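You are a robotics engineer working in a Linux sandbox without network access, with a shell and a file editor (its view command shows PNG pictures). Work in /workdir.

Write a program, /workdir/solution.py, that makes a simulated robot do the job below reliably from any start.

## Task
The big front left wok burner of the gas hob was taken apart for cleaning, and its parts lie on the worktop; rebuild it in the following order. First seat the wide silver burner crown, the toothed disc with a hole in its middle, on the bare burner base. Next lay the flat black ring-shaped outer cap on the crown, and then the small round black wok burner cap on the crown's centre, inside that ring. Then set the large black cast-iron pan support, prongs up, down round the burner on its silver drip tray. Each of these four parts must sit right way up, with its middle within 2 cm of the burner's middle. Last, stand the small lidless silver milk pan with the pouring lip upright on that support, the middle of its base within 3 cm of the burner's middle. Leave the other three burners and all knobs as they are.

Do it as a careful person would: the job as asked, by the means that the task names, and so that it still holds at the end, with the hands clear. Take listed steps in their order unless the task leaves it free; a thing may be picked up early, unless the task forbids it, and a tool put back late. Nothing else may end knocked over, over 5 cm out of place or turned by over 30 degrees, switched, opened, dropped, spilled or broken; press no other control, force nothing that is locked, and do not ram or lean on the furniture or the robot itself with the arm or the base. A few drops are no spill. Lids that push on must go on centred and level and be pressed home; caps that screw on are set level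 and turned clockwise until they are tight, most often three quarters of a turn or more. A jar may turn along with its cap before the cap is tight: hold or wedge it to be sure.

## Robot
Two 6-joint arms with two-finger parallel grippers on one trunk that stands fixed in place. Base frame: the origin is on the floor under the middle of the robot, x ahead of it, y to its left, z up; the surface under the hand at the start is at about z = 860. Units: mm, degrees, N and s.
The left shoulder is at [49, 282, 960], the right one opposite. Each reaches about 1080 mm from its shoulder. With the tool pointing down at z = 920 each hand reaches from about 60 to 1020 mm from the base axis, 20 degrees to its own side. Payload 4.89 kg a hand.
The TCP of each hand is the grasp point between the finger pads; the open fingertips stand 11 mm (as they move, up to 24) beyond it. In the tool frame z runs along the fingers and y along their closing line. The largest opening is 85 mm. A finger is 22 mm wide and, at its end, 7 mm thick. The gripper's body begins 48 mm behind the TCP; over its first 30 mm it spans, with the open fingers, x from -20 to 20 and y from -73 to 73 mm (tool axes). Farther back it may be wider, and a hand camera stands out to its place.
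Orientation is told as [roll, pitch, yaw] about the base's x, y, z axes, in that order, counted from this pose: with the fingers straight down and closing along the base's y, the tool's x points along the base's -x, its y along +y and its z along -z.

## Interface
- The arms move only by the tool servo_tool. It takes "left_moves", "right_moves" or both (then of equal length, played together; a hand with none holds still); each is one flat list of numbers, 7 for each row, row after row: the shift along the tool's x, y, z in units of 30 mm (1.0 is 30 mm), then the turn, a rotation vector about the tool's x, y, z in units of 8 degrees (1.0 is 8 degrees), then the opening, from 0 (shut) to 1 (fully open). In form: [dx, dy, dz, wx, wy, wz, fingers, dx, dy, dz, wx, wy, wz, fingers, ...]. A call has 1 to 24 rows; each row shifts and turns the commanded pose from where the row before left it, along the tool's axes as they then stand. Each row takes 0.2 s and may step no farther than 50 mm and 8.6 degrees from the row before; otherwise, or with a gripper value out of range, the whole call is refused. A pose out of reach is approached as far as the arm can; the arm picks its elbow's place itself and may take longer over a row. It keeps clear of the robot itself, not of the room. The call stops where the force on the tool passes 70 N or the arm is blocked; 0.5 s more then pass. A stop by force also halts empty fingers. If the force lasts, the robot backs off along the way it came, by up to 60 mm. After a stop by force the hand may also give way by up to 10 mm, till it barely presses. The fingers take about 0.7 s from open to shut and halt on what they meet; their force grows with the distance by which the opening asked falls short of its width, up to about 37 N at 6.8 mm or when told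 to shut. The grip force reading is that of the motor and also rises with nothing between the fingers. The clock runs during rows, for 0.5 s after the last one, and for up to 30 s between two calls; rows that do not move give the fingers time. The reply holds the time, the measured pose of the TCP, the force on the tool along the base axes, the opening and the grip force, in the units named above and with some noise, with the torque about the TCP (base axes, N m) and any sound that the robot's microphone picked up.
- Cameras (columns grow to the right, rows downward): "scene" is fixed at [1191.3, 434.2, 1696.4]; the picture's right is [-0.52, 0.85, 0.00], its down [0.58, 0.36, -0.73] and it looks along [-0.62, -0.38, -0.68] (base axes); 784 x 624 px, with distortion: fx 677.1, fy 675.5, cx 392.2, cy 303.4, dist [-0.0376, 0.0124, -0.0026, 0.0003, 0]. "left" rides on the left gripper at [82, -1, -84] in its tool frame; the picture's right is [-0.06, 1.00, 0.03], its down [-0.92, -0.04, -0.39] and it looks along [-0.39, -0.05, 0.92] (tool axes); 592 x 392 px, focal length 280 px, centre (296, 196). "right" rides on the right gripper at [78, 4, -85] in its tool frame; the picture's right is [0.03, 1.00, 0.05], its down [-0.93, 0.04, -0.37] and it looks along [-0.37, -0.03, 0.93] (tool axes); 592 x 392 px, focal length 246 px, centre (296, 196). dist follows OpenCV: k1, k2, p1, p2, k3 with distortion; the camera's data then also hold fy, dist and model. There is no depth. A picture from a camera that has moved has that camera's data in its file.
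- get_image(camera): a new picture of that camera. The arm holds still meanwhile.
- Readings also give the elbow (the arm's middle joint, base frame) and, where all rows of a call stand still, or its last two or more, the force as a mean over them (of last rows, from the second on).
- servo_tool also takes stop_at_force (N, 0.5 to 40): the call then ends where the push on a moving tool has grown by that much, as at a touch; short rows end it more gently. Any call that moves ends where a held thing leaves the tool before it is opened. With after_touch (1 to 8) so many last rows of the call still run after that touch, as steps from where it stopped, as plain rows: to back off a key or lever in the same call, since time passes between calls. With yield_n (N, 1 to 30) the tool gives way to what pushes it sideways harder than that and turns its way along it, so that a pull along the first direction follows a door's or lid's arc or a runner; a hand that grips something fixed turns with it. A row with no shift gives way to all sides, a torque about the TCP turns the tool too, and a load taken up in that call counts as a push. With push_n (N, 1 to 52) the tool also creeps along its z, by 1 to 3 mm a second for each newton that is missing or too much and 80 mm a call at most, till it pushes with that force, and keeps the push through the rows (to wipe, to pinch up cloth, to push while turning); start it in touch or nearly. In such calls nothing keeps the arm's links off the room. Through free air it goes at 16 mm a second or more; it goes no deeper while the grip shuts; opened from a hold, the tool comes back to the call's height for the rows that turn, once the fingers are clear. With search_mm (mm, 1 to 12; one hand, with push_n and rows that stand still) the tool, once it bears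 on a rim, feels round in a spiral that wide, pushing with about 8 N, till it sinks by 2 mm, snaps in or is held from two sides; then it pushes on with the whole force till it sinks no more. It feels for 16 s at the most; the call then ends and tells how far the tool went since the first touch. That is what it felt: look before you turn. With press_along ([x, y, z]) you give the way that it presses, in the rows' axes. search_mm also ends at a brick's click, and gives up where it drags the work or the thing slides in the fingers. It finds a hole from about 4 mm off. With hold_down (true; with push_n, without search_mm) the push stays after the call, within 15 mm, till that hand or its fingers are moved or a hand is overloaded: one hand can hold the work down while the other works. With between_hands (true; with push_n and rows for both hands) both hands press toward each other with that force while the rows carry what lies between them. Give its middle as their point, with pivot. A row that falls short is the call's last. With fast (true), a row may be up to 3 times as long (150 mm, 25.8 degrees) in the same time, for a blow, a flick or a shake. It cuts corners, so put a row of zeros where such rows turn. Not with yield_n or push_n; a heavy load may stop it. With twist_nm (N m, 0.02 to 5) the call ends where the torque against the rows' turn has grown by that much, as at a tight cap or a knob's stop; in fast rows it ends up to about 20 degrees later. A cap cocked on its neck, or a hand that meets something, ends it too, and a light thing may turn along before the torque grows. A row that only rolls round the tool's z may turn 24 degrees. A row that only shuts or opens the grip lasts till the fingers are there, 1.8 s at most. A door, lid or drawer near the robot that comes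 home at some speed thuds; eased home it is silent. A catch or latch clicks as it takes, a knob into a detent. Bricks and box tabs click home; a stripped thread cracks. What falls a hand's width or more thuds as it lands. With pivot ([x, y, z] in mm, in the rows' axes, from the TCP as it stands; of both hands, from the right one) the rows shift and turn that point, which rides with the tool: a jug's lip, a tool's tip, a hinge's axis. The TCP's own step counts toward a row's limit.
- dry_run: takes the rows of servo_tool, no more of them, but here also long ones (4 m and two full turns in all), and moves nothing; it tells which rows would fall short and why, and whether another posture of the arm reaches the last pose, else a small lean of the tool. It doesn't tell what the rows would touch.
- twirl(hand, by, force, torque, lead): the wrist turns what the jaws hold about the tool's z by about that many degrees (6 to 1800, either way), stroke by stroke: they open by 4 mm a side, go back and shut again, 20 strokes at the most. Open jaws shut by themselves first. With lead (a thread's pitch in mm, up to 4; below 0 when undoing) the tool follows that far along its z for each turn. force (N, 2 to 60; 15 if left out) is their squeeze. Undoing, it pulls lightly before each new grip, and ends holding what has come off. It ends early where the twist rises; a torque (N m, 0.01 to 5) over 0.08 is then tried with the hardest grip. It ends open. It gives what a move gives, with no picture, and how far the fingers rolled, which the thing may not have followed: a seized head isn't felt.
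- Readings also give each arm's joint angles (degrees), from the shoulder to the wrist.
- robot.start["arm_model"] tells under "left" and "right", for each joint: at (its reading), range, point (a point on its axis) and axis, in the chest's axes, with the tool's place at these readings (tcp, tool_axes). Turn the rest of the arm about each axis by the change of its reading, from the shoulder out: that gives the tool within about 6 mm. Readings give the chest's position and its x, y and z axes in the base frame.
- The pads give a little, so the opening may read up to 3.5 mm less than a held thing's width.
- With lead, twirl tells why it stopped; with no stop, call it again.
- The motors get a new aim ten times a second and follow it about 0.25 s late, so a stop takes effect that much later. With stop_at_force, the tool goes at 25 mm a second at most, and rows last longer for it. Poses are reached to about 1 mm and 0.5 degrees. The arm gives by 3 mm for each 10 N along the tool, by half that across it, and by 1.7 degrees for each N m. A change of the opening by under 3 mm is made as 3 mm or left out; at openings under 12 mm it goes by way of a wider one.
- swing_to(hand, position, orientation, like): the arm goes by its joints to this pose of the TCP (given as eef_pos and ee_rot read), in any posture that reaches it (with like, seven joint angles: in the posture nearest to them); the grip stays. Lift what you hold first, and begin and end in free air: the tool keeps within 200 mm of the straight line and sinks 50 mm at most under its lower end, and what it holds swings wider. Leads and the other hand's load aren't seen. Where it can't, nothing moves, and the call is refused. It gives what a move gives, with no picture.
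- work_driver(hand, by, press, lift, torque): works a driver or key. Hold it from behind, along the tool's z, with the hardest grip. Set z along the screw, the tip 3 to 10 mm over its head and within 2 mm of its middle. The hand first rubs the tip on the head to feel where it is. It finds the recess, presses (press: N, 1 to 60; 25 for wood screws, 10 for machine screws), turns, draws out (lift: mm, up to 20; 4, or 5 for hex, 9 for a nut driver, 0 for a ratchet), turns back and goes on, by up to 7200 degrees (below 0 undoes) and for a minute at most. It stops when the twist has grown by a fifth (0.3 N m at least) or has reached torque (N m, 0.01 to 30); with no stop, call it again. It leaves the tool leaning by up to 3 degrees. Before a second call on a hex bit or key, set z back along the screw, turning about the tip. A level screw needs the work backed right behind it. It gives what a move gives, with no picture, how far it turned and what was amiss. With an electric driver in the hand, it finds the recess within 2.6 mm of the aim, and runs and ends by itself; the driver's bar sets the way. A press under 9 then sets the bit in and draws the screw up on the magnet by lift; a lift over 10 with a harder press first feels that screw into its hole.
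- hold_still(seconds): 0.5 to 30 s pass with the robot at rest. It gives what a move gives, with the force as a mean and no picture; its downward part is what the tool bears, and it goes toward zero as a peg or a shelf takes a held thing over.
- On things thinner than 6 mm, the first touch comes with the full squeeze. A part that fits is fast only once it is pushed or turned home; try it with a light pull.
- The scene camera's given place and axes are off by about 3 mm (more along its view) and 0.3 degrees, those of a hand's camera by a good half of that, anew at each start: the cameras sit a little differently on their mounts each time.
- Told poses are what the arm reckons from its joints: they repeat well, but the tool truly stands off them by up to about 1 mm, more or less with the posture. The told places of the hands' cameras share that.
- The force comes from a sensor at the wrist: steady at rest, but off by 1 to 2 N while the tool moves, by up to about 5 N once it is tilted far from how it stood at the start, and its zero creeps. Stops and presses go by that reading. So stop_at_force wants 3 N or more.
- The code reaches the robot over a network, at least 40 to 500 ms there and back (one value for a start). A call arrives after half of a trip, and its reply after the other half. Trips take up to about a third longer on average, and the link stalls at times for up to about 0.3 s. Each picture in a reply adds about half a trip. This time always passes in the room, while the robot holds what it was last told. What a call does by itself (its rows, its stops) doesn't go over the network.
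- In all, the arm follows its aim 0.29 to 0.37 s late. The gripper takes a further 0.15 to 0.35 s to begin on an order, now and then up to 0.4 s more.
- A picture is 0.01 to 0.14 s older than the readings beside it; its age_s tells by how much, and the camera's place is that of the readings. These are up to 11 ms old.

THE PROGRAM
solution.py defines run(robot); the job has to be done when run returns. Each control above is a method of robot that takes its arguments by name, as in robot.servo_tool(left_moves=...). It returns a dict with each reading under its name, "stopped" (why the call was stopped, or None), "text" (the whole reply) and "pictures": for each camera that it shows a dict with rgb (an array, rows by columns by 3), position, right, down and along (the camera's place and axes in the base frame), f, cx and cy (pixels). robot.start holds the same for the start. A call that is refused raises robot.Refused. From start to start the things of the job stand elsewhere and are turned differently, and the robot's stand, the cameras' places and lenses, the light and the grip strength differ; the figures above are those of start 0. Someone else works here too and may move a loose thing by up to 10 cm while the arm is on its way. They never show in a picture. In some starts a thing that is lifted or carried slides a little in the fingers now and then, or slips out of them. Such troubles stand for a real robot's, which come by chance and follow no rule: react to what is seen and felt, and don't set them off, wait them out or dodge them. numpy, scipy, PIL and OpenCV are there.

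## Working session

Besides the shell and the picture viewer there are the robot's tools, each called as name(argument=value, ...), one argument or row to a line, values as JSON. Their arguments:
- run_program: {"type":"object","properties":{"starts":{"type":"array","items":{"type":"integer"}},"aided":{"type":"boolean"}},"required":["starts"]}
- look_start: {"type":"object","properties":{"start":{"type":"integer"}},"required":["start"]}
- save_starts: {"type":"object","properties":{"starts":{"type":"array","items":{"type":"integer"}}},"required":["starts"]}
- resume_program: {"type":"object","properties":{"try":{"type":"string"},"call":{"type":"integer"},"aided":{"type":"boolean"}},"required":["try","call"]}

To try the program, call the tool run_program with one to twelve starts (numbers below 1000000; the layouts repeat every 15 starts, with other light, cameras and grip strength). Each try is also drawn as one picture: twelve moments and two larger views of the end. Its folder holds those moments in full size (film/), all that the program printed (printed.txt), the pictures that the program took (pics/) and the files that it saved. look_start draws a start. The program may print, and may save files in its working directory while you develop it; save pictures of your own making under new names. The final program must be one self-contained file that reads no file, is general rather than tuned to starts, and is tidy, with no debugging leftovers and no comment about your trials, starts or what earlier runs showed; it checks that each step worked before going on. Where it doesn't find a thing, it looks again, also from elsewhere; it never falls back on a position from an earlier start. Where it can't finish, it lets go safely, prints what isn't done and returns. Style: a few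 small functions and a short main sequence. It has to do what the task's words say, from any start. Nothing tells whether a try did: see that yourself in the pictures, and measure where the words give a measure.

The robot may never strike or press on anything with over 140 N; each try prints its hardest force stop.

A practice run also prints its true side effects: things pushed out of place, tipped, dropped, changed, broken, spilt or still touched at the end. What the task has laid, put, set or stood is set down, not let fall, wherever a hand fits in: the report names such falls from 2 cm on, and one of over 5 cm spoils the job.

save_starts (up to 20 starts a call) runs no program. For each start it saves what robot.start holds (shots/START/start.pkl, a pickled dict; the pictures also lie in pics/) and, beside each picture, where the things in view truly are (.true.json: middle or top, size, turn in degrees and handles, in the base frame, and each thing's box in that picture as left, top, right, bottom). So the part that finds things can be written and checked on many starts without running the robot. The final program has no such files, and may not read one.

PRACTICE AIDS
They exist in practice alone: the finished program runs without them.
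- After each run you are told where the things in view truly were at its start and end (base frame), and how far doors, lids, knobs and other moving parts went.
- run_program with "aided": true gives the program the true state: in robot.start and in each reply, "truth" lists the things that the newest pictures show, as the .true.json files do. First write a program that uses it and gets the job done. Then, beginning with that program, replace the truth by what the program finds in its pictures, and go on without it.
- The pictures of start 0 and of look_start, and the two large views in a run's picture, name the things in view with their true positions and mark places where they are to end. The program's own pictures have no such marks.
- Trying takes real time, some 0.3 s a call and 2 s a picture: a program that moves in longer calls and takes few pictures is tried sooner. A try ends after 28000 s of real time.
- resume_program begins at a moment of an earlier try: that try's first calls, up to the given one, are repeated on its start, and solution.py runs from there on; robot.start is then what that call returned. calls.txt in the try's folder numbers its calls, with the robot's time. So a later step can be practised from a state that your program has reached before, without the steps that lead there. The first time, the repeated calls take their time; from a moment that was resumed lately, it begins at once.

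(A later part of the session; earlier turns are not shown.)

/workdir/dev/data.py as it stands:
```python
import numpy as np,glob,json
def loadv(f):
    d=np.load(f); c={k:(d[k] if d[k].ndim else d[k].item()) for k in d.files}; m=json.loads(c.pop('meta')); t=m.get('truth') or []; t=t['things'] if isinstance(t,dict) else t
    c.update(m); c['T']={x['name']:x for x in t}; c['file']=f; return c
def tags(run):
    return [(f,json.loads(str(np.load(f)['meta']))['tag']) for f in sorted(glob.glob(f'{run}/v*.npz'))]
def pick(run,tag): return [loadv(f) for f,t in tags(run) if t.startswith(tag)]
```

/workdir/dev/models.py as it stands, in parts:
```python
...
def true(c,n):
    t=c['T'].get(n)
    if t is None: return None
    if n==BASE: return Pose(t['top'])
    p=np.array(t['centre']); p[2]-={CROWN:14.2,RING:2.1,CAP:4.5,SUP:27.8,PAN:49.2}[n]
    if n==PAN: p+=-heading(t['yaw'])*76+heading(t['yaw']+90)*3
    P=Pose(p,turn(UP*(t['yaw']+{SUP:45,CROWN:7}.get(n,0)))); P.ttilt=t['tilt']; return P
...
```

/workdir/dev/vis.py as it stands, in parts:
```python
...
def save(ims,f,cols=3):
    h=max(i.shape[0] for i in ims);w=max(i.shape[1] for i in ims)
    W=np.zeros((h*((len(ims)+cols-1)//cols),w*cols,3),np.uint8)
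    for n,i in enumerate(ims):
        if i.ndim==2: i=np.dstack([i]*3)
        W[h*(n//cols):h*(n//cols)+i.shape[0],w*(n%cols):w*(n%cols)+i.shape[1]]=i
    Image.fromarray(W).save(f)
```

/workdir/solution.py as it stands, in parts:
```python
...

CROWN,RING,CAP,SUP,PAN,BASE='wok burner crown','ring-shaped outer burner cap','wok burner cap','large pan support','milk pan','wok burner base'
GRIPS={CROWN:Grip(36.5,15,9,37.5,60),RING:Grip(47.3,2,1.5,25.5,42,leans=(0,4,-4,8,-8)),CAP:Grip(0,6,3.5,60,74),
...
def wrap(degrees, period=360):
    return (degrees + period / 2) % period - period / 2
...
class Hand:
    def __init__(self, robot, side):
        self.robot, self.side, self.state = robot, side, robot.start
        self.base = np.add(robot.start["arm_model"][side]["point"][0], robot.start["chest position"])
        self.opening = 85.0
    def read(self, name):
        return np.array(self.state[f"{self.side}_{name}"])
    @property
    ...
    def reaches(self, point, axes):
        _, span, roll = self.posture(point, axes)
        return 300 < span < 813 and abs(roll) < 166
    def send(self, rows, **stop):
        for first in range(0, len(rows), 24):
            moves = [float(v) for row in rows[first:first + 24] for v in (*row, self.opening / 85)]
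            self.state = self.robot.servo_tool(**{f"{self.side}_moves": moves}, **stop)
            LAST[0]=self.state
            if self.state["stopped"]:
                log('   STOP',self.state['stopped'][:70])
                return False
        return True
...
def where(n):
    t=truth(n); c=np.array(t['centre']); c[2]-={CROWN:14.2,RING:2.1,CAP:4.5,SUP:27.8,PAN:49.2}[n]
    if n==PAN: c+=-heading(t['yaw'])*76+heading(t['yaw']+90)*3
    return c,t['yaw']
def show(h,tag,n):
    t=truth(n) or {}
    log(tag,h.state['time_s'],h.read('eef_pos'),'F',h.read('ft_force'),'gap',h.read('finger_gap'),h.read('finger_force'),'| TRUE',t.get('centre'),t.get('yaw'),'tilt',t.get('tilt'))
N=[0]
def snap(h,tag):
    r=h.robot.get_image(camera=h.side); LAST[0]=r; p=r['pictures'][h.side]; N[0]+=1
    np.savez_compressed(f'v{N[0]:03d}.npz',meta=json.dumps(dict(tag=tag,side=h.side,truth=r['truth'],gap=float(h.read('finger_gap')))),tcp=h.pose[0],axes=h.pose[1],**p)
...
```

View /workdir/pics/a.png

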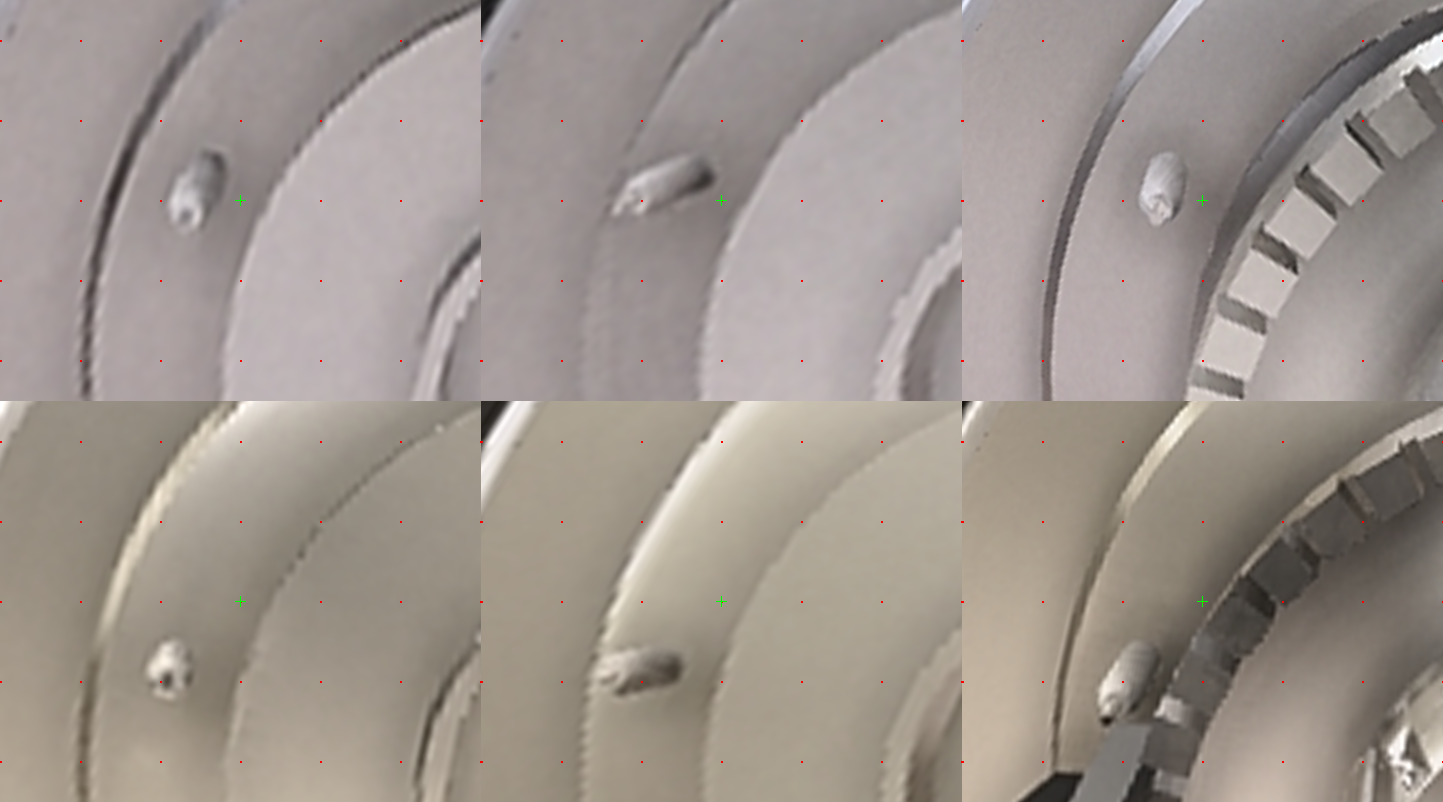

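```bash
cd /workdir/dev && cat > main.py <<'E'
"""Rebuilds the wok burner (crown, ring cap, centre cap, pan support) and stands the milk pan on it.

Things are found and measured by fitting models of their edges to the hand cameras' pictures.
Each one is measured again in the hand, lowered by touch and checked by eye before the next is fetched.
Units: mm, degrees, N.
"""
import itertools
from dataclasses import dataclass, field

import cv2
import numpy as np
from scipy.spatial.transform import Rotation

UP = np.array([0.0, 0.0, 1.0])
FINGERS_DOWN = np.diag([-1.0, 1.0, -1.0])
FULLY_OPEN = 85.0
BURNER_HEIGHT = 70  # top of the burner base above the worktop


class Unfinished(Exception):
    """The job cannot go on."""


# ---------------------------------------------------------------- geometry

def heading(degrees):
    angle = np.radians(degrees)
    return np.stack([np.cos(angle), np.sin(angle), 0 * angle], -1)


def bearing(vector):
    return np.degrees(np.arctan2(vector[1], vector[0]))


def across(vector):
    """Horizontal length."""
    return np.hypot(vector[0], vector[1])


def turn(vector):
    return Rotation.from_rotvec(vector, degrees=True).as_matrix()


def turn_vector(axes):
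    return Rotation.from_matrix(axes).as_rotvec(degrees=True)


def grid(spans, pitches):
    """All shifts within the given spans along x, y and z."""
    return np.stack(np.meshgrid(*(np.arange(-s, s + 0.1, p) for s, p in zip(spans, pitches))), -1).reshape(-1, 3)


class Pose:
    """Place, axes and relative size of a thing. Calling it maps points from the thing's own frame."""

    def __init__(self, point=(0, 0, 0), axes=np.eye(3), size=1.0):
        self.point, self.axes, self.size = np.array(point, float), axes, size

    def __call__(self, points):
        return self.size * np.asarray(points) @ self.axes.T + self.point

    def __matmul__(self, other):
        return Pose(self.axes @ other.point + self.point, self.axes @ other.axes, other.size)

    def __add__(self, shift):
        return Pose(self.point + shift, self.axes, self.size)

    def inverse(self):
        return Pose(-self.point @ self.axes, self.axes.T)

    def turned(self, vector):
        return Pose(self.point, self.axes @ turn(vector), self.size)

    def changed(self, by):
        """Shifted, turned and resized (in percent) by these seven numbers."""
        return Pose(self.point + by[:3], self.axes @ turn(by[3:6]), self.size + by[6] / 100)

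    @property
    def tilt(self):
        return np.degrees(np.arctan2(across(self.axes[:, 2]), self.axes[2, 2]))


# ---------------------------------------------------------------- models
# An edge is a row of: point, direction, the side it shows to (zero: all) and 1 if it is lighter inside.

def circle(radius, height, shows=0, light=0, arc=(0, 360)):
    out = heading(np.arange(*arc, 4.0))
    return np.c_[out * radius + UP * height, np.cross(UP, out), out * shows, np.full(len(out), light)]


def line(start, end, count, shows=(0, 0, 0), light=0):
    way = np.subtract(end, start) / np.linalg.norm(np.subtract(end, start))
    return np.c_[np.linspace(start, end, count + 2)[1:-1], np.tile([*way, *shows, light], (count, 1))]


def bar(start, end, count, shows=(0, 0, 0)):
    """Both flanks of something that runs outward along x."""
    return np.vstack([line(np.multiply(start, [1, s, 1]), np.multiply(end, [1, s, 1]), count, shows) for s in (1, -1)])


def fourfold(edges):
    turned = [(edges[:, :9].reshape(-1, 3) @ turn(UP * angle)).reshape(-1, 9) for angle in (0, 90, 180, 270)]
    return np.c_[np.vstack(turned), np.tile(edges[:, 9], 4)]


def finger_strip(y):
    """The light flank of an open finger, in the tool frame."""
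    corners = [(10.5, y - 2.65, -26.4), (10.5, y + 2.65, -26.4), (10.5, y + 2.65, 8.2), (10.5, y - 2.65, 8.2)]
    return np.vstack([line(corners[i - 1], corners[i], 8, light=1) for i in range(4)])


def finger_length(gap):
    """How far the fingertips stand beyond the TCP."""
    return np.interp(gap, [12, 24, 35, 45, 60, 70, 85], [24.2, 23.8, 22.9, 21.7, 18.8, 16.2, 10.7])


@dataclass(frozen=True)
class Grip:
    radius: float  # the point between the pads: out from the part's middle
    height: float  # and above its foot
    depth: float  # how far the fingertips reach past that point
    width: float
    opening: float
    sides: tuple = tuple(range(0, 360, 15))
    twists: tuple = (90, -90)
    leans: tuple = (0, 5, -5, 10, -10, 15, -15, 20, -20)

    def tool(self, twist, lean, size):
        """The tool's pose in the part's frame."""
        axes = turn(UP * twist) @ turn([0, -lean, 0]) @ FINGERS_DOWN
        spot = size * np.array([self.radius, 0, self.height])
        return Pose(spot - axes[:, 2] * (finger_length(self.width) - self.depth), axes)


@dataclass(frozen=True, eq=False)
class Part:
    name: str
    radius: float
    height: float
    rims: np.ndarray  # its round edges
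    face: np.ndarray  # where its colour shows
    silver: bool
    marks: np.ndarray = field(default_factory=lambda: np.zeros((0, 10)))  # the edges that tell its turn
    grip: Grip = None
    seat: float = 0  # its foot above the burner base when in place
    rest: float = 0  # the fingers meet the crown this far before it is seated
    touch: float = 4  # the force at which it has arrived
    play: float = 3  # how far off its seat's middle it may be

    @property
    def edges(self):
        return np.vstack([self.rims, self.marks])


FINGERS = np.vstack([finger_strip(47), finger_strip(-47)])
BASE = Part("burner base", 96, 4, silver=True, face=circle(80, -8),
            rims=np.vstack([circle(95.5, -7.3, light=1), circle(69.3, -2.3, -1), circle(52.4, 0.5, -1)]))
CROWN = Part("crown", 56, 28, silver=True, face=circle(42, 12),
             rims=np.vstack([circle(55.5, 18.5), circle(18.6, 24), circle(29.9, 24, -1)]),
             marks=fourfold(bar((30.5, 2.1, 27), (35.5, 2.1, 27), 3, shows=(-1, 0, 0))),
             grip=Grip(36.5, 15, 8, 37.5, 58, twists=(-90,)), touch=5)
RING = Part("ring cap", 60, 5, silver=False, face=circle(48, 4),
            rims=np.vstack([circle(59.1, 0, 1), circle(59.1, 3.8, -1), circle(37, 4.3)]),
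            grip=Grip(47.3, 2, 1.3, 24.5, 42, leans=(0, 4, -4, 8, -8)), seat=17, rest=7)
CAP = Part("centre cap", 30, 9, silver=False, face=circle(24, 8), rims=circle(30, 7),
           grip=Grip(0, 6, 2.7, 59.7, 73), seat=19.5)
SUPPORT = Part("pan support", 106, 56, silver=False, face=circle(83, 14),
               rims=np.vstack([circle(93, 9.3, 1), circle(92.8, 12, -1), circle(73, 14.6)]),
               marks=fourfold(bar((49, 3, 55.6), (106, 3, 55.6), 10)),
               grip=Grip(77.5, 50, 9, 57.5, 78, sides=(0, 90, 180, 270)), seat=-12, touch=9, play=5)
PAN = Part("milk pan", 90, 72, silver=True, face=circle(45, 71), rims=circle(69.3, 71, light=1, arc=(-60, 240)),
           marks=np.vstack([line((-34, -60.5, 71), (-10, -74, 71), 5), line((10, -74, 71), (34, -60.5, 71), 5),
                            bar((74, 9.5, 54), (90, 9.5, 58), 8), bar((110, 12, 63), (165, 15.5, 77), 8),
                            bar((165, 15.6, 77), (205, 15.6, 87), 6)]),
           grip=Grip(103, 61, 21, 24.8, 55, sides=(0,), twists=(0,), leans=(-38,)), seat=43.5, touch=7, play=12)
PARTS = (CROWN, RING, CAP, SUPPORT, PAN)


# ---------------------------------------------------------------- seeing

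def sample(image, pixels, how=cv2.INTER_LINEAR):
    values = cv2.remap(image, np.float32(pixels).reshape(len(pixels), -1, 2), None, how)
    return values.reshape(pixels.shape[:-1] + image.shape[2:])


class View:
    """A picture from a hand camera, with the means to compare edge models with it."""

    def __init__(self, picture):
        self.eye = np.array(picture["position"], float)
        self.axes = np.array([picture[name] for name in ("right", "down", "along")])
        self.focal, self.middle = picture["f"], np.array([picture["cx"], picture["cy"]]) - 0.5
        self.grey = cv2.GaussianBlur(np.float32(picture["rgb"]).mean(2), (0, 0), 0.7)
        self.clear = np.ones_like(self.grey)
        rows, columns = np.indices(self.grey.shape)
        dx, dy = (cv2.Sobel(self.grey, cv2.CV_32F, i, 1 - i, scale=1 / 8) for i in (1, 0))
        dz = -(dx * (columns - self.middle[0]) + dy * (rows - self.middle[1])) / self.focal
        slope = np.dstack([dx, dy, dz]) @ (self.axes @ [1, 1j, 0])
        grain = slope ** 2 / (abs(slope) ** 2 + 9)  # edge direction in the level plane, as a doubled angle
        self.grain = cv2.GaussianBlur(np.float32(np.dstack([grain.real, grain.imag])), (0, 0), 0.7)

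    def project(self, points):
        seen = (points - self.eye) @ self.axes.T
        return self.middle + self.focal * seen[..., :2] / np.maximum(seen[..., 2:], 1)

    def hide_fingers(self, tool, gap):
        tip, pad = finger_length(gap), gap / 2
        sections = [(12, pad + 9, tip + 2), (13, pad + 11, tip - 36), (16, pad + 24, tip - 42), (22, 75, -62)]
        for side, first in itertools.product((1, -1), range(3)):
            corners = [(s * x, side * y, z) for x, outer, z in sections[first:first + 2]
                       for y in (pad - 1, outer) for s in (1, -1)]
            cv2.fillConvexPoly(self.clear, cv2.convexHull(np.int32(self.project(tool(corners)))), 0)
        self.grain *= self.clear[..., None]

    def facing(self, edges, pose):
        return edges[np.sum(edges[:, 6:9] @ pose.axes.T * (self.eye - pose(edges[:, :3])), 1) >= 0]

    def agreement(self, edges, pose, shifts=np.zeros((1, 3))):
        """For each shift of the pose, how well the picture's edges run along the model's (at most 1)."""
        edges = self.facing(edges, pose)
        grain = -(edges[:, 3:6] @ pose.axes.T @ [1, 1j, 0]) ** 2
        weights, points = np.c_[grain.real, grain.imag].ravel() / len(edges), pose(edges[:, :3])
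        return np.concatenate([sample(self.grain, self.project(points + some[:, None])).reshape(len(some), -1) @ weights
                               for some in np.array_split(shifts, len(shifts) // 1000 + 1)])

    def match(self, edges, pose, reach):
        """The model's edge points in view, their normals, the miss to the picture's edges and how clear those are."""
        edges = self.facing(edges, pose)
        pixels = self.project(pose(edges[:, :3]))
        along = self.project(pose(edges[:, :3] + edges[:, 3:6])) - pixels
        along /= np.linalg.norm(along, axis=1, keepdims=True) + 1e-9
        normals = along[:, ::-1] * [-1, 1]
        steps = np.arange(-2 * reach - 1, 2 * reach + 1.1, 0.25)
        spots = pixels[:, None] + steps[:, None] * normals[:, None]
        grey = np.mean([sample(self.grey, spots + k * along[:, None], cv2.INTER_CUBIC) for k in (-1.5, 0, 1.5)], 0)
        fall = (grey[:, :-4] - grey[:, 4:]) * (sample(self.clear, spots)[:, 2:-2] > 0.99)
        fall = np.where(edges[:, 9:], np.maximum(fall, 0), abs(fall))
        peaks = fall[:, 1:-1] * (fall[:, 1:-1] > fall[:, :-2]) * (fall[:, 1:-1] >= fall[:, 2:])
        best = np.argmax(peaks * np.exp(-0.5 * (steps[3:-3] / reach) ** 2), 1)
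        power = peaks[np.arange(len(best)), best] ** 2
        shown = sample(self.clear, pixels) > 0.99
        return edges[shown, :3], normals[shown], steps[3:-3][best][shown], (power / (power + 9))[shown]

    def shows_colour(self, part, pose):
        """Whether the picture is as light or as dark there as this part."""
        pixels = self.project(pose(part.face[:, :3]))
        grey = sample(self.grey, pixels)[sample(self.clear, pixels) > 0.99]
        if len(grey) < 10:
            return False
        lightness = np.median(grey) / np.percentile(self.grey[self.clear > 0], 35)
        return lightness > 1.6 if part.silver else lightness < 2.3


def fit(views, edges, guess, doubt, reaches=(3, 2, 1.5, 1, 1)):
    """Refines a pose, given its doubt in place, tilt, yaw and size. Also gives the share of edges confirmed."""
    stiffness = (np.repeat(doubt, [3, 2, 1, 1]) + 1e-6) ** -2
    change = np.zeros(7)
    for reach in reaches:
        pose, nudged = guess.changed(change), [guess.changed(change + 0.01 * d) for d in np.eye(7)]
        terms, shares = [], []
        for view in views:
            points, normals, miss, clarity = view.match(edges, pose, reach)
            moves = np.array([view.project(other(points)) for other in nudged]) - view.project(pose(points))
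            terms.append((np.sum(moves * normals, 2).T / 0.01, miss, clarity))
            shares.append(clarity @ (abs(miss) < 0.8) / max(len(miss), len(edges) / 4))
        slopes, miss, clarity = map(np.concatenate, zip(*terms))
        step = np.zeros(7)
        for width in (2 * reach, reach, reach / 2, reach / 2):
            weighted = slopes.T * clarity / (1 + ((miss - slopes @ step) / width) ** 2) ** 2
            step = np.linalg.solve(weighted @ slopes + np.diag(stiffness), weighted @ miss - stiffness * change)
        change += step
    return guess.changed(change), min(shares)


def best_guesses(views, edges, guesses, shifts=np.zeros((1, 3))):
    """The guesses, each moved by the shift that suits it most, best first."""
    scores = np.array([sum(view.agreement(edges, guess, shifts) for view in views) for guess in guesses])
    return [guesses[i] + shifts[scores[i].argmax()] for i in np.argsort(-scores.max(1))]


def sightings(views, part, heights):
    """Places between these heights where at least two of the views show the part, likeliest first."""
    found = []
    for view in views:
        middle = view.eye + view.axes[2] * (np.mean(heights) - view.eye[2]) / view.axes[2, 2] - [50, 0, 0]
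        shifts = grid((230, 400, np.ptp(heights) / 2), (4, 4, 28))
        scores, pixels = view.agreement(part.rims[::3], Pose(middle), shifts), view.project(middle + shifts)
        for _ in range(4):
            best = scores.argmax()
            scores[np.linalg.norm(pixels - pixels[best], axis=1) < 20] = -1
            pose = fit([view], part.rims, Pose(middle + shifts[best]), (20, 2, 0, 0))[0]
            marks = [other.agreement(part.rims, pose, grid((8, 8, 0), (2, 2, 1))).max() * other.shows_colour(part, pose)
                     for other in views]
            found.append((sorted(marks)[-2], pose))
    return [pose for mark, pose in sorted(found, key=lambda item: -item[0]) if mark > 0.3]


def measure(views, part, guess):
    """The part's pose in close views, or None if they do not show it near the guess."""
    leans = [heading(side) * tilt for side in range(0, 360, 60) for tilt in (12, 24)]
    guesses = [Pose(guess.point, turn(lean)) for lean in [UP * 0, *leans]]
    fits = []
    for pose in best_guesses(views, part.rims[::3], guesses, grid((24, 24, 20), (2, 2, 4)))[:3]:
        pose = fit(views, part.rims, pose, (10, 10, 0, 2))[0]
        if len(part.marks):
            pose = best_guesses(views, part.marks, [pose.turned(UP * yaw) for yaw in range(360)])[0]
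        fits.append(fit(views, part.edges, pose, (10, 10, 2, 1), (1.5, 1, 1)))
    pose, share = max(fits, key=lambda item: item[1])
    sure = share > 0.5 and abs(pose.size - 1) < 0.07 and any(view.shows_colour(part, pose) for view in views)
    return pose if sure else None


def measure_held(view, part, tool, held):
    """The part's pose in the tool frame, allowing for its having slid or swung between the pads; or None."""
    swung = [tool @ Pose(axes=turn([0, angle, 0])) @ held for angle in range(-15, 16, 3)]
    guesses = best_guesses([view], part.edges[::2], swung, grid((9, 0, 6), (0.75, 1, 1.5)) @ tool.axes.T)[:3]
    fits = [fit([view], part.edges, guess, (3, 1.5, 2, 0), (4, 3, 2, 1.5, 1, 1)) for guess in [tool @ held, *guesses]]
    pose, share = max(fits, key=lambda item: item[1] + 0.06 * (item is fits[0]))
    return tool.inverse() @ pose if share > 0.45 else None


# ---------------------------------------------------------------- moving

class Hand:
    def __init__(self, robot, side):
        self.robot, self.side, self.state = robot, side, robot.start
        self.base = np.add(robot.start["arm_model"][side]["point"][0], robot.start["chest position"])
        self.home = Pose([380, 560 * np.sign(self.base[1]), 1230], FINGERS_DOWN)
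        self.opening = FULLY_OPEN
        self.camera_errors = []

    def read(self, name):
        return np.array(self.state[f"{self.side}_{name}"])

    @property
    def pose(self):
        axes = Rotation.from_euler("xyz", self.read("ee_rot"), degrees=True).as_matrix()
        return Pose(self.read("eef_pos"), axes @ FINGERS_DOWN)

    def holds(self, part):
        return self.opening == 0 and abs(self.read("finger_gap") - part.grip.width) < 6

    def posture(self, pose):
        """The bearing of the arm's plane, its stretch and the wrist's roll at this pose."""
        wrist = pose.point - 242 * pose.axes[:, 2] - self.base
        plane = bearing(wrist) + np.sign(self.base[1]) * np.degrees(np.arcsin(min(1, 134 / across(wrist))))
        link = np.cross(pose.axes[:, 2], heading(plane + 90))
        link /= np.linalg.norm(link)
        forearm = wrist - 100 * link
        return plane, np.hypot(forearm @ heading(plane), forearm[2]), bearing(-link @ pose.axes)

    def strain(self, pose):
        """How awkward a pose is for this arm; infinite where it is out of reach."""
        _, stretch, roll = self.posture(pose)
        if not (300 < stretch < 811 and abs(roll) < 160):
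            return np.inf
        return 0.3 * max(0, stretch - 780) + 0.03 * abs(roll) + 0.2 * max(0, abs(roll) - 100)

    def drawn_in(self, pose):
        """The pose, brought toward the shoulder as far as the arm's length demands."""
        while self.posture(pose)[1] > 812:
            pose += -3 * heading(bearing(pose.point - self.base))
        return pose

    def send(self, rows, **stop):
        for first in range(0, len(rows), 24):
            moves = [float(value) for row in rows[first:first + 24] for value in (*row, self.opening / FULLY_OPEN)]
            self.state = self.robot.servo_tool(**{f"{self.side}_moves": moves}, **stop)
            if self.state["stopped"]:
                return False
        return True

    def go(self, goal, step=40.0, **stop):
        """Moves in a straight line, rolling the way that the wrist can. False if it was stopped."""
        start, yaws, leans = self.pose, [], []
        for pose in (start, goal):
            plane = self.posture(pose)[0]
            yaws.append(plane + (bearing(pose.axes[:, 1]) - plane + 90) % 360 - 180)
            leans.append(turn_vector(turn(-UP * yaws[-1]) @ pose.axes @ FINGERS_DOWN))
        way, angle = goal.point - start.point, abs(yaws[1] - yaws[0]) + np.linalg.norm(leans[1] - leans[0])
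        count = int(max(np.linalg.norm(way) / step, angle / 8)) + 1
        axes = [turn(UP * yaw) @ turn(lean) @ FINGERS_DOWN
                for yaw, lean in zip(np.linspace(*yaws, count + 1), np.linspace(*leans, count + 1))]
        rows = [[*(way @ now / count / 30), *(turn_vector(now.T @ then) / 8)] for now, then in zip(axes, axes[1:])]
        return self.send(rows + [[0] * 6], **stop)

    def set_fingers(self, opening):
        self.opening = min(float(opening), FULLY_OPEN)
        self.send([[0] * 6])

    def park(self):
        if across(self.pose.point - self.home.point) > 20:
            self.go(self.home)

    def look(self):
        """Takes a picture. The open fingers in it tell how far the camera sits off its given place."""
        view = View(self.robot.get_image(camera=self.side)["pictures"][self.side])
        tool, gap = self.pose, self.read("finger_gap")
        if gap > FULLY_OPEN - 1:
            seen = fit([view], FINGERS, tool, (4, 0, 0, 0), (12, 8, 5, 3, 2, 1.5))[0]
            self.camera_errors.append((tool.point - seen.point) @ tool.axes)
        view.eye += tool.axes @ np.median(self.camera_errors, axis=0)
        view.hide_fingers(tool, gap)
        return view

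    def look_at(self, point, distance, aside=0):
        """Takes a picture of a point from as straight above it as the arm reaches."""
        for lean in range(0, 50, 2):
            axes = turn(heading(bearing(point - self.base) - 90) * lean) @ FINGERS_DOWN
            pose = Pose(point - axes @ [80 - distance / 4, aside, distance - 84], axes)
            if self.posture(pose)[1] < 800:
                break
        self.opening = FULLY_OPEN
        self.go(self.drawn_in(pose))
        return self.look()


def crowding(tool, grip, obstacles):
    """How near the fingers, knuckles and camera come to obstacles, each given as its top's middle and its radius."""
    tip = finger_length(grip.width)
    balls = [((80, 0, -84), 50)]
    for side in (1, -1):
        balls += [((0, side * (grip.width / 2 + 4), tip), 24), ((0, side * (grip.opening / 2 + 15), tip - 60), 30)]
    depth = 0
    for (middle, size), (top, radius) in itertools.product(balls, obstacles):
        apart = tool(middle) - top
        depth += max(0, size - np.hypot(max(0, across(apart) - radius), max(0, apart[2])))
    return depth


@dataclass
class Plan:
    hand: Hand
    start: Pose  # the part, turned so that its x points to where it is gripped
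    goal: Pose
    grip: Pose  # the tool in that frame


# ---------------------------------------------------------------- the job

class Job:
    STATIONS = ((530, -470), (530, -170), (800, -140), (530, 460), (840, 340), (840, 100), (530, 150))

    def __init__(self, robot):
        self.hands = [Hand(robot, "left"), Hand(robot, "right")]
        self.worktop = 860.0
        self.views, self.sighted = [], {}
        self.placed = {}
        self.origins = {}
        self.bumps = []

    def use(self, hand):
        """Gets the other hand out of this one's way."""
        for other in self.hands:
            if other is not hand:
                other.park()
        return hand

    def hand_near(self, point):
        return self.use(min(self.hands, key=lambda hand: across(point - hand.base)))

    def survey(self, shift):
        points = [np.array([x, y, self.worktop]) + shift for x, y in self.STATIONS]
        self.views, self.sighted = [self.hand_near(point).look_at(point, 440) for point in points], {}

    def candidates(self, part):
        """Where the last survey shows the part, leaving out its likes on the other burners."""
        if part not in self.sighted and self.views:
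            heights = (42, 98) if part is BASE else (0, 84)
            self.sighted[part] = [pose for pose in sightings(self.views, part, self.worktop + np.array(heights))
                                  if part is BASE or pose.point[2] < self.worktop + 80
                                  or across(pose.point - self.placed[BASE].point) < 160]
        return self.sighted.get(part, [])

    def close_views(self, part, point):
        hand = self.hand_near(point)
        return [hand.look_at(point, max(225, 2.3 * part.radius + part.height), aside) for aside in (-55, 55)]

    def find(self, part):
        """Measures the part from close by, surveying afresh and from elsewhere when it is not where it seemed."""
        for attempt in range(5):
            if attempt or not self.views:
                self.survey(heading(140 * attempt) * 15 * attempt)
            likeliest = self.candidates(part)[:1]
            others = [pose for pose in self.candidates(part) if across(pose.point - likeliest[0].point) > 40]
            for guess in likeliest + others[:attempt]:
                pose = measure(self.close_views(part, guess.point), part, guess)
                if pose:
                    return pose
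        raise Unfinished(f"the {part.name} was not found")

    def find_burner(self):
        self.placed[BASE] = self.find(BASE)
        self.worktop = self.placed[BASE].point[2] - BURNER_HEIGHT

    def seat(self, part):
        """Where the part belongs: centred on the part that locates it."""
        under = self.placed[{RING: CROWN, CAP: CROWN, PAN: SUPPORT}.get(part, BASE)]
        base = self.placed[BASE]
        return Pose([*under.point[:2], base.point[2] + part.seat * base.size])

    def is_seated(self, part, pose):
        off = pose.point - self.seat(part).point
        return across(off) < part.play and abs(off[2]) < 0.6 * part.play + 0.7 and pose.tilt < 2.2

    def obstacles(self, part):
        loose = [(pose.point + UP * other.height, other.radius) for other in PARTS
                 if other is not part and other not in self.placed for pose in self.candidates(other)[:1]]
        lugs = self.placed[CROWN](heading(np.arange(0, 360, 90)) * 33 + UP * 28) if CROWN in self.placed else []
        return loose + [(lug, 3) for lug in lugs] + [(bump, 5) for bump in self.bumps]

    def hover(self, goal):
        """The pose above a goal at which a carried part clears all that is on the burner."""
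        return goal + UP * max(20, self.worktop + BURNER_HEIGHT + 44 - goal.point[2])

    def plan(self, part, start, goal):
        """The easiest way for one hand to take the part from start to goal, or None."""
        obstacles, grip, best = self.obstacles(part), part.grip, (np.inf, None)
        starts = [start.turned(UP * side) for side in grip.sides]
        goals = [goal.turned(UP * side) for side in range(0, 360, 10)]
        for hand, twist, lean in itertools.product(self.hands, grip.twists, grip.leans):
            tool = grip.tool(twist, lean, start.size)
            takes = [hand.strain(pose @ tool + UP * 30) + 3 * crowding(pose @ tool, grip, obstacles)
                     - 2 * grip.radius * pose.axes[2, 0] for pose in starts]
            puts = [hand.strain(self.hover(pose) @ tool) + 3 * crowding(pose @ tool, grip, obstacles) for pose in goals]
            cost = min(takes) + min(puts) + 20 * abs(lean / grip.leans[-1]) + 30 * (hand is not self.hands[0])
            if cost < best[0]:
                best = cost, Plan(hand, starts[np.argmin(takes)], goals[np.argmin(puts)], tool)
        return best[1]

    def withdraw(self, hand):
        """Lets go with little opening and takes the hand up and clear."""
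        if hand.opening == 0:
            hand.set_fingers(hand.read("finger_gap") + 8)
        hand.go(hand.drawn_in(hand.pose + UP * 30), step=8)
        hand.go(hand.drawn_in(hand.pose + UP * max(30, self.worktop + 150 - hand.pose.point[2])))

    def take(self, part, plan):
        """Grips the part if it still lies where it was measured."""
        hand, grasp = self.use(plan.hand), plan.start @ plan.grip
        hand.go(hand.drawn_in(grasp + UP * 115))
        hand.go(hand.drawn_in(grasp + UP * 75))
        pose, share = fit([hand.look()], part.edges, plan.start, (3, 0.5, 0.5, 0))
        if share < 0.45 or np.linalg.norm(pose.point - plan.start.point) > 3.5:
            return False
        grasp += (pose.point - plan.start.point) * [1, 1, 0]
        hand.opening = part.grip.opening
        hand.go(grasp + UP * 30, step=5, stop_at_force=6) and hand.go(grasp + UP * 8, step=4, stop_at_force=5)
        if hand.pose.point[2] - grasp.point[2] < 10:
            if not hand.go(grasp + UP * (-5 if part is RING else 0), step=1.2, stop_at_force=4):
                growth = finger_length(part.grip.width) - finger_length(part.grip.opening)
                hand.go(hand.pose + UP * (growth + 0.3))
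        if hand.pose.point[2] - grasp.point[2] > 6:
            self.bumps.append(hand.pose([0, 0, finger_length(hand.opening)]) + plan.start.axes[:, 0] * hand.opening / 2)
            return False
        hand.set_fingers(0)
        return hand.holds(part)

    def carry(self, plan):
        """Lifts the part and brings it over its goal, going onto the hob from the front, clear of the knobs."""
        hand, over = plan.hand, self.hover(plan.goal)
        lifted = plan.start + UP * max(35, over.point[2] + 12 - plan.start.point[2])
        route = [(hand.pose + UP * 20, 6), (lifted @ plan.grip, 20)]
        way = over.point - lifted.point
        if way[0] > 200 and abs(way[1]) > 100:
            route.append((over @ plan.grip + [-min(way[0], 260), -80 * np.sign(way[1]), 12], 30))
        return all(hand.go(hand.drawn_in(pose), step) for pose, step in route + [(over @ plan.grip, 25)])

    def set_down(self, part, plan):
        """Centres the part by eye and lowers it by touch, trying nearby spots while it stops short of its goal."""
        hand, held = plan.hand, plan.grip.inverse() @ Pose(size=plan.start.size)
        for shift in [UP * 0] * 2 + [heading(side) * 1.3 for side in (0, 120, 240, 60, 180, 300)] + [UP * 0]:
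            held = measure_held(hand.look(), part, hand.pose, held) or held
            tool = (plan.goal + shift + UP * part.rest) @ held.inverse()
            hand.go(tool + UP * max(12, hand.pose.point[2] - tool.point[2]), step=10)
            if hand.go(tool + UP * 10, step=4, stop_at_force=part.touch):
                hand.go(tool + UP * -6, step=1.2, stop_at_force=part.touch)
            if not hand.holds(part) or hand.pose.point[2] - tool.point[2] < 2.2:
                return
            hand.go(hand.pose + UP * 10, step=5)
        hand.go(tool + UP * -6, step=1.2, stop_at_force=part.touch)

    def move(self, part, plan):
        """True if the part stayed in the hand until it was set down."""
        if self.take(part, plan) and self.carry(plan):
            self.set_down(part, plan)
        arrived = plan.hand.holds(part)
        self.withdraw(plan.hand)
        return arrived

    def install(self, part):
        pose = None
        for _ in range(10):
            pose = pose or self.find(part)
            if self.is_seated(part, pose):
                self.placed[part], self.bumps = pose, []
                return
            plan = self.plan(part, pose, self.seat(part))
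            if not plan:
                raise Unfinished(f"the {part.name} is out of reach")
            pose = None
            if self.move(part, plan):
                pose = measure(self.close_views(part, plan.goal.point), part, plan.goal)
            if not pose:
                self.views, self.sighted = [], {}
        raise Unfinished(f"the {part.name} could not be seated")


def run(robot):
    job = Job(robot)
    try:
        job.find_burner()
        for part in PARTS:
            job.install(part)
    except (Unfinished, robot.Refused) as trouble:
        print(f"Stopped: {trouble}. Not in place:", ", ".join(part.name for part in PARTS if part not in job.placed))
    for hand in job.hands:
        hand.park()
E
cat > dbg.py <<'E'


# ======== development wrapper
import json as _json, time as _time
np.set_printoptions(precision=1, suppress=True, linewidth=200)
_S = dict(n=0, truth={}, t=0)
_TN = {'crown':('wok burner crown',14.2),'ring cap':('ring-shaped outer burner cap',2.1),'centre cap':('wok burner cap',4.5),'pan support':('large pan support',27.8),'milk pan':('milk pan',49.2),'burner base':('wok burner base',0)}
def _log(*a):
    with open('log.txt', 'a') as f: print('%5.0f' % _S['t'], *a, file=f)
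def _p(p): return None if p is None else '%s tilt %.1f yaw %.0f size %.3f' % (p.point, p.tilt, bearing(p.axes[:, 0]), p.size)
def _true(part):
    t = _S['truth'].get(_TN[part.name][0])
    if not t: return ''
    c = np.array(t.get('centre', t.get('top'))) - UP * _TN[part.name][1]
    if part is PAN: c += -heading(t['yaw']) * 76 + heading(t['yaw'] + 90) * 3
    return '| TRUE %s tilt %s yaw %s' % (c, t.get('tilt'), t.get('yaw'))
class _R:
    def __init__(s, r): s.r = r
    def __getattr__(s, k): return getattr(s.r, k)
    def get_image(s, camera):
        r = s.r.get_image(camera=camera); _S['pic'] = r['pictures'][camera]
        t = r.get('truth') or []; t = t['things'] if isinstance(t, dict) else t
        _S['truth'] = {x['name']: x for x in t}; return r
def _wrap(owner, name, after):
    f = globals()[name] if owner is None else getattr(owner, name)
    def g(*a, **k):
        _S['fits'] = [] if name.startswith('measure') else _S.get('fits', [])
        r = f(*a, **k); after(r, *a, **k); return r
    if owner is None: globals()[name] = g
    else: setattr(owner, name, g)
def _look(v, h):
    _S['n'] += 1; v.n = _S['n']
    np.savez_compressed('v%03d.npz' % v.n, meta=_json.dumps(dict(tag='', side=h.side, truth=list(_S['truth'].values()), gap=float(h.read('finger_gap')))), tcp=h.pose.point, axes=h.pose.axes, eye=v.eye, **_S['pic'])
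def _send(ok, h, rows, **k):
    _S['t'] = h.state['time_s']
    if not ok: _log('     stop', h.state['stopped'][11:75], h.pose.point, 'F', h.read('ft_force'), 'gap', h.read('finger_gap'))
def _go(ok, h, goal, *a, **k):
    e = h.pose.point - goal.point
    if ok and np.linalg.norm(e) > 2.5: _log('     SHORT', e)
    if k.get('step') == 1.2: _log('     slow end - aim', e, 'F', h.read('ft_force'))
def _rec(kind, **k):
    with open('cases.jsonl', 'a') as f: print(_json.dumps(dict(kind=kind, **{a: ([b.point.tolist(), b.axes.tolist(), b.size] if isinstance(b, Pose) else b) for a, b in k.items()})), file=f)
_sh = lambda n: ' '.join('%.2f' % s for s in _S['fits'][-n:])
_wrap(Hand, 'look', _look); _wrap(Hand, 'send', _send); _wrap(Hand, 'go', _go)
def _fit(r, views, edges, guess, doubt, *a):
    _S['fits'].append(r[1])
    if doubt == (3, 0.5, 0.5, 0): _log('   pre v%d' % views[0].n, r[0].point - guess.point, '%.2f' % r[1])
_wrap(None, 'fit', _fit)
_wrap(None, 'sightings', lambda r, v, part, h: (_log(' sighted v%d' % v[0].n, part.name, *[p.point.round() for p in r[:5]]), _rec('sight', views=[x.n for x in v], part=part.name, heights=list(h))))
_wrap(None, 'measure', lambda r, v, part, g: (_log(' measure v%d' % v[0].n, part.name, _p(r), 'sh %.2f' % max(_S['fits'][1::2]), _true(part)), _rec('measure', views=[x.n for x in v], part=part.name, guess=g, result=r)))
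_wrap(None, 'measure_held', lambda r, v, part, tool, held: (_log('   held v%d' % v.n, _p(r and tool @ r), 'slid', r and r.point - held.point, r and turn_vector(r.axes @ held.axes.T), 'sh', _sh(4), _true(part)), _rec('held', views=[v.n], part=part.name, tool=tool, held=held, result=r)))
_wrap(Job, 'plan', lambda r, j, part, s, g: _log(' plan', part.name, r and (r.hand.side, 'sides %.0f %.0f lean %.0f twist %.0f' % (bearing(r.start.axes[:, 0]), bearing(r.goal.axes[:, 0]), 180 - r.grip.tilt, bearing(r.grip.axes[:, 1]) - 90)), 'goal', g.point))
_wrap(Job, 'take', lambda r, j, part, p: _log('   take', r, 'gap', p.hand.read('finger_gap'), 'N', p.hand.read('finger_force'), 'off', p.hand.pose.point - (p.start @ p.grip).point))
_wrap(Job, 'is_seated', lambda r, j, part, p: across(p.point - j.seat(part).point) < 40 and _log('SEATED' if r else 'NOT SEATED', part.name, p.point - j.seat(part).point, 'tilt %.1f' % p.tilt))
_run = run
def run(robot):
    _run(_R(robot)); print('end', _S['t'], 's,', _S['n'], 'pictures')
E
cat > mk.sh <<'E'
#!/bin/sh
cd /workdir && cat dev/main.py dev/dbg.py > solution.py && python -c "import solution"
E
chmod +x mk.sh; ./mk.sh
cat > t5.py <<'E'
import main as m, models as o, numpy as np, time, os
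from data import *
N={m.BASE:o.BASE,m.CROWN:o.CROWN,m.RING:o.RING,m.CAP:o.CAP,m.SUPPORT:o.SUP,m.PAN:o.PAN}
def V(c):
    v=m.View(c); v.eye+=c['axes']@o.OFF[os.path.dirname(c['file']),c['side']]; v.hide_fingers(m.Pose(c['tcp'],c['axes']),c['gap']); return v
F=[]; f0=m.fit
def fit(*a): r=f0(*a); F.append(r[1]); return r
m.fit=fit
if __name__=='__main__':
  d=[]
  for r in o.RUNS:
    for c in pick(r,'survey'):
        T=m.Pose(c['tcp'],c['axes']); s=m.fit([m.View(c)],m.FINGERS,T,(4,0,0,0),(12,8,5,3,2,1.5))[0]
        d.append((T.point-s.point)@T.axes-o.OFF[r,c['side']])
  print('fingers',np.mean(d,0).round(2),np.abs(d).max(0))
  for p,n in N.items():
    for tag in (['base'] if p is m.BASE else ['pair '+n,'placed '+n]):
        R=[]
        for r in o.RUNS:
            cs=pick(r,tag)[:2]
            if len(cs)<2: continue
            T=o.true(cs[1],n)
            if T is None: continue
            t0=time.time(); F.clear()
            P=m.measure([V(c) for c in cs],p,m.Pose(T.point+[6,-7,5]))
            if P is None: print('  none',r,tag,T.point,getattr(T,'ttilt',0),np.round(F,2)*10); continue
            R.append([*(P.point-T.point),P.tilt,getattr(T,'ttilt',0),o.wrap(m.bearing(P.axes[:,0])-T.yaw,360 if p is m.PAN else 90),100*(P.size-1),10*max(F[1::2])])
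        R=np.array(R); print(tag,'%.1fs'%(time.time()-t0),'mean',R.mean(0),'sd',R.std(0),'minshare %.1f'%R[:,-1].min())
        if 'placed' in tag: print(R.T[[2,3,4,5]])
E
python t5.py
```

```text
fingers [-0.1 -0.   0.1] [0.6 0.4 1. ]
base 0.5s mean [-0.3  0.1 -0.2  0.5  0.  -0.  -0.1  8.8] sd [0.6 0.5 0.8 0.2 0.  0.  0.2 0.2] minshare 8.4
pair wok burner crown 0.6s mean [-0.  -0.1  0.1  0.3  0.  -1.9  0.   9.1] sd [0.6 0.5 0.6 0.2 0.  0.7 0.1 0.1] minshare 8.8
placed wok burner crown 0.6s mean [-0.2 -0.   0.2  2.3  2.2 -6.3  0.1  8.8] sd [0.5 0.7 0.6 1.3 1.6 4.2 0.3 0.5] minshare 7.6
[[  0.7   0.9   0.6  -0.2  -0.1   0.   -1.3   0.5   1.    0.4  -0.    0.4]
 [  3.9   3.2   2.5   3.1   0.8   0.5   3.9   0.4   0.6   2.6   2.7   3.6]
 [  3.    4.    3.    3.    0.    0.    4.    0.    0.    3.    3.    3. ]
 [-10.9  -3.1  -3.3  -2.6  -2.2 -11.5 -10.7  -1.8 -10.2  -2.7 -12.7  -3.9]]
pair ring-shaped outer burner cap 0.4s mean [ 0.2 -0.2 -0.4  0.3  0.  -9.7 -0.   9.6] sd [ 0.4  0.5  0.6  0.2  0.  20.4  0.2  0.2] minshare 9.3
placed ring-shaped outer burner cap 0.4s mean [-0.   0.1 -0.8  6.9  6.8 12.2  0.6  8.5] sd [ 0.5  0.6  0.6  3.1  3.1 23.1  0.3  0.3] minshare 7.8
[[ -1.1  -1.3  -0.4  -0.5  -0.7  -0.5  -1.3  -0.7  -0.8  -1.6  -1.    0.6]
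 [  5.8   4.7   6.1   8.9   8.3   8.4  11.4   0.6   7.2   2.3   7.2  11.3]
 [  5.    5.    6.    9.    8.    8.   11.    0.    8.    3.    7.   11. ]
 [ 35.1   0.6  10.7 -40.9  35.3  14.9 -20.4  34.9  14.1  15.   40.1   7.5]]
pair wok burner cap 0.2s mean [-0.  -0.  -0.3  0.5  0.  -2.8 -0.   9.6] sd [ 0.7  0.6  0.4  0.3  0.  26.   0.3  0.2] minshare 9.3
placed wok burner cap 0.2s mean [ 0.6 -0.2  1.2  7.4  4.9  2.2  1.6  7.6] sd [ 0.9  0.6  3.1  8.2  7.2 26.7  1.1  0.8] minshare 6.5
[[ -1.    0.3  -0.8   0.7   9.5   1.3  -2.    2.4   4.8  -1.2   1.7  -1.3]
 [  9.1   1.1   1.1  24.6  25.2   2.2   4.3   7.9   3.6   1.3   6.1   1.8]
 [  9.    0.    3.   27.    0.    0.    3.    5.    6.    3.    3.    0. ]
 [-31.3   2.1 -20.  -39.8 -19.8  43.   22.  -23.8  23.8  15.   29.2  25.8]]
pair large pan support 0.6s mean [-0.1 -0.1  0.4  0.3  0.   0.  -0.1  8.2] sd [0.5 0.4 0.7 0.1 0.  0.2 0.2 0.3] minshare 7.8
  none ../runs/006_start10 placed large pan support [913.   54.  924.2] 1 [4.4 4.4 3.8 4.1 3.8 4.3]
  none ../runs/006_start12 placed large pan support [939.  164.  921.2] 4 [4.9 4.7 3.9 3.3 4.6 3.9]
placed large pan support 0.5s mean [ 0.8  0.3 -0.1  1.8  1.6  0.1  0.2  6.6] sd [1.4 1.3 1.  3.4 3.2 0.2 0.3 0.7] minshare 5.3
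[[-1.3 -0.1  0.4  1.1  1.1  0.9 -1.2 -1.9  0.4 -0.6]
 [ 0.8  0.2  0.1 11.9  0.5  0.3  2.1  0.9  0.5  0.5]
 [ 1.   0.   0.  11.   0.   0.   2.   1.   1.   0. ]
 [-0.1  0.2  0.3 -0.1 -0.   0.4 -0.1  0.3 -0.  -0.1]]
pair milk pan 0.3s mean [ 1.6 -1.   0.1  1.   0.   0.2 -0.2  7.8] sd [1.3 0.9 0.9 0.5 0.  0.4 0.3 0.8] minshare 6.4/workdir/dev/t5.py:28: RuntimeWarning: Mean of empty slice.
  R=np.array(R); print(tag,'%.1fs'%(time.time()-t0),'mean',R.mean(0),'sd',R.std(0),'minshare %.1f'%R[:,-1].min())
numpy/_core/_methods.py:144: RuntimeWarning: invalid value encountered in scalar divide
  ret = ret.dtype.type(ret / rcount)
numpy/_core/_methods.py:222: RuntimeWarning: Degrees of freedom <= 0 for slice
  ret = _var(a, axis=axis, dtype=dtype, out=out, ddof=ddof,
numpy/_core/_methods.py:180: RuntimeWarning: invalid value encountered in divide
  arrmean = um.true_divide(arrmean, div, out=arrmean,
numpy/_core/_methods.py:214: RuntimeWarning: invalid value encountered in scalar divide
  ret = ret.dtype.type(ret / rcount)
Traceback (most recent call last):
  File "/workdir/dev/t5.py", line 28, in <module>
    R=np.array(R); print(tag,'%.1fs'%(time.time()-t0),'mean',R.mean(0),'sd',R.std(0),'minshare %.1f'%R[:,-1].min())
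                                                                                                     ~^^^^^^
IndexError: too many indices for array: array is 1-dimensional, but 2 were indexed
```

```bash
cd /workdir/dev && cat > draw.py <<'E'
import main as m, numpy as np, cv2
from vis import save
def crop(v,rgb,edges,pose,size=400,mg=14,g=0.7,others=()):
    e=v.facing(edges,pose); p=v.project(pose(e[:,:3]))
    lo=np.maximum(p.min(0),0)-mg; hi=np.minimum(p.max(0),[592,392])+mg; s=size/max(hi-lo)
    M=np.array([[s,0,-lo[0]*s],[0,s,-lo[1]*s]])
    im=cv2.warpAffine((255*(rgb/255.)**g).astype(np.uint8),M,(size,size),flags=cv2.INTER_CUBIC)
    pts,n,miss,cl=v.match(edges,pose,1)
    for q,mi,c in zip(v.project(pose(pts)),miss,cl): cv2.circle(im,tuple(int(round(x*16)) for x in (q-lo)*s),14,(0,255,0) if abs(mi)<0.8 and c>0.4 else (255,0,0),-1,cv2.LINE_AA,4)
    for P in others:
        for q in v.project(P(e[::2,:3])): cv2.circle(im,tuple(int(round(x*16)) for x in (q-lo)*s),10,(0,150,255),-1,cv2.LINE_AA,4)
    return im
E
python - <<'E'
from t5 import *
from draw import *
ims=[]
for p,runs in((m.CAP,(4,5,7,8)),(m.SUPPORT,(10,11,4,5))):
    n=N[p]
    for k in runs:
        cs=pick(o.RUNS[k],'placed '+n)[:2]; T=o.true(cs[1],n); vs=[V(c) for c in cs]
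        P,s=m.fit(vs,p.edges,m.Pose(T.point,T.axes),(3,5,2,0))
        print(p.name,k,P.point-T.point,P.tilt,T.ttilt,s)
        ims+=[crop(v,c['rgb'],p.edges,P,440) for v,c in zip(vs,cs)]
save(ims,'../pics/a.png',4)
E
```

```text
centre cap 4 [-0.7 -0.1  1.5] 1.5278543173036616 0 0.7920848
centre cap 5 [ 0.5 -0.4  1.1] 0.9972050571521975 0 0.7856302
centre cap 7 [-0.4  0.2  0.1] 1.6079481995920684 5 0.7731261
centre cap 8 [-2.6 -0.3  1.6] 3.6488225417577818 6 0.719114
pan support 10 [-1.   0.1  1.1] 1.022876331043002 1 0.6043806
pan support 11 [0.2 1.8 1.2] 3.9005457598011875 4 0.72383446
pan support 4 [-0.2 -0.2  0.8] 0.32843434376911607 0 0.6391511
pan support 5 [ 1.2 -0.9  0.6] 0.23788056460327747 0 0.73056674
```

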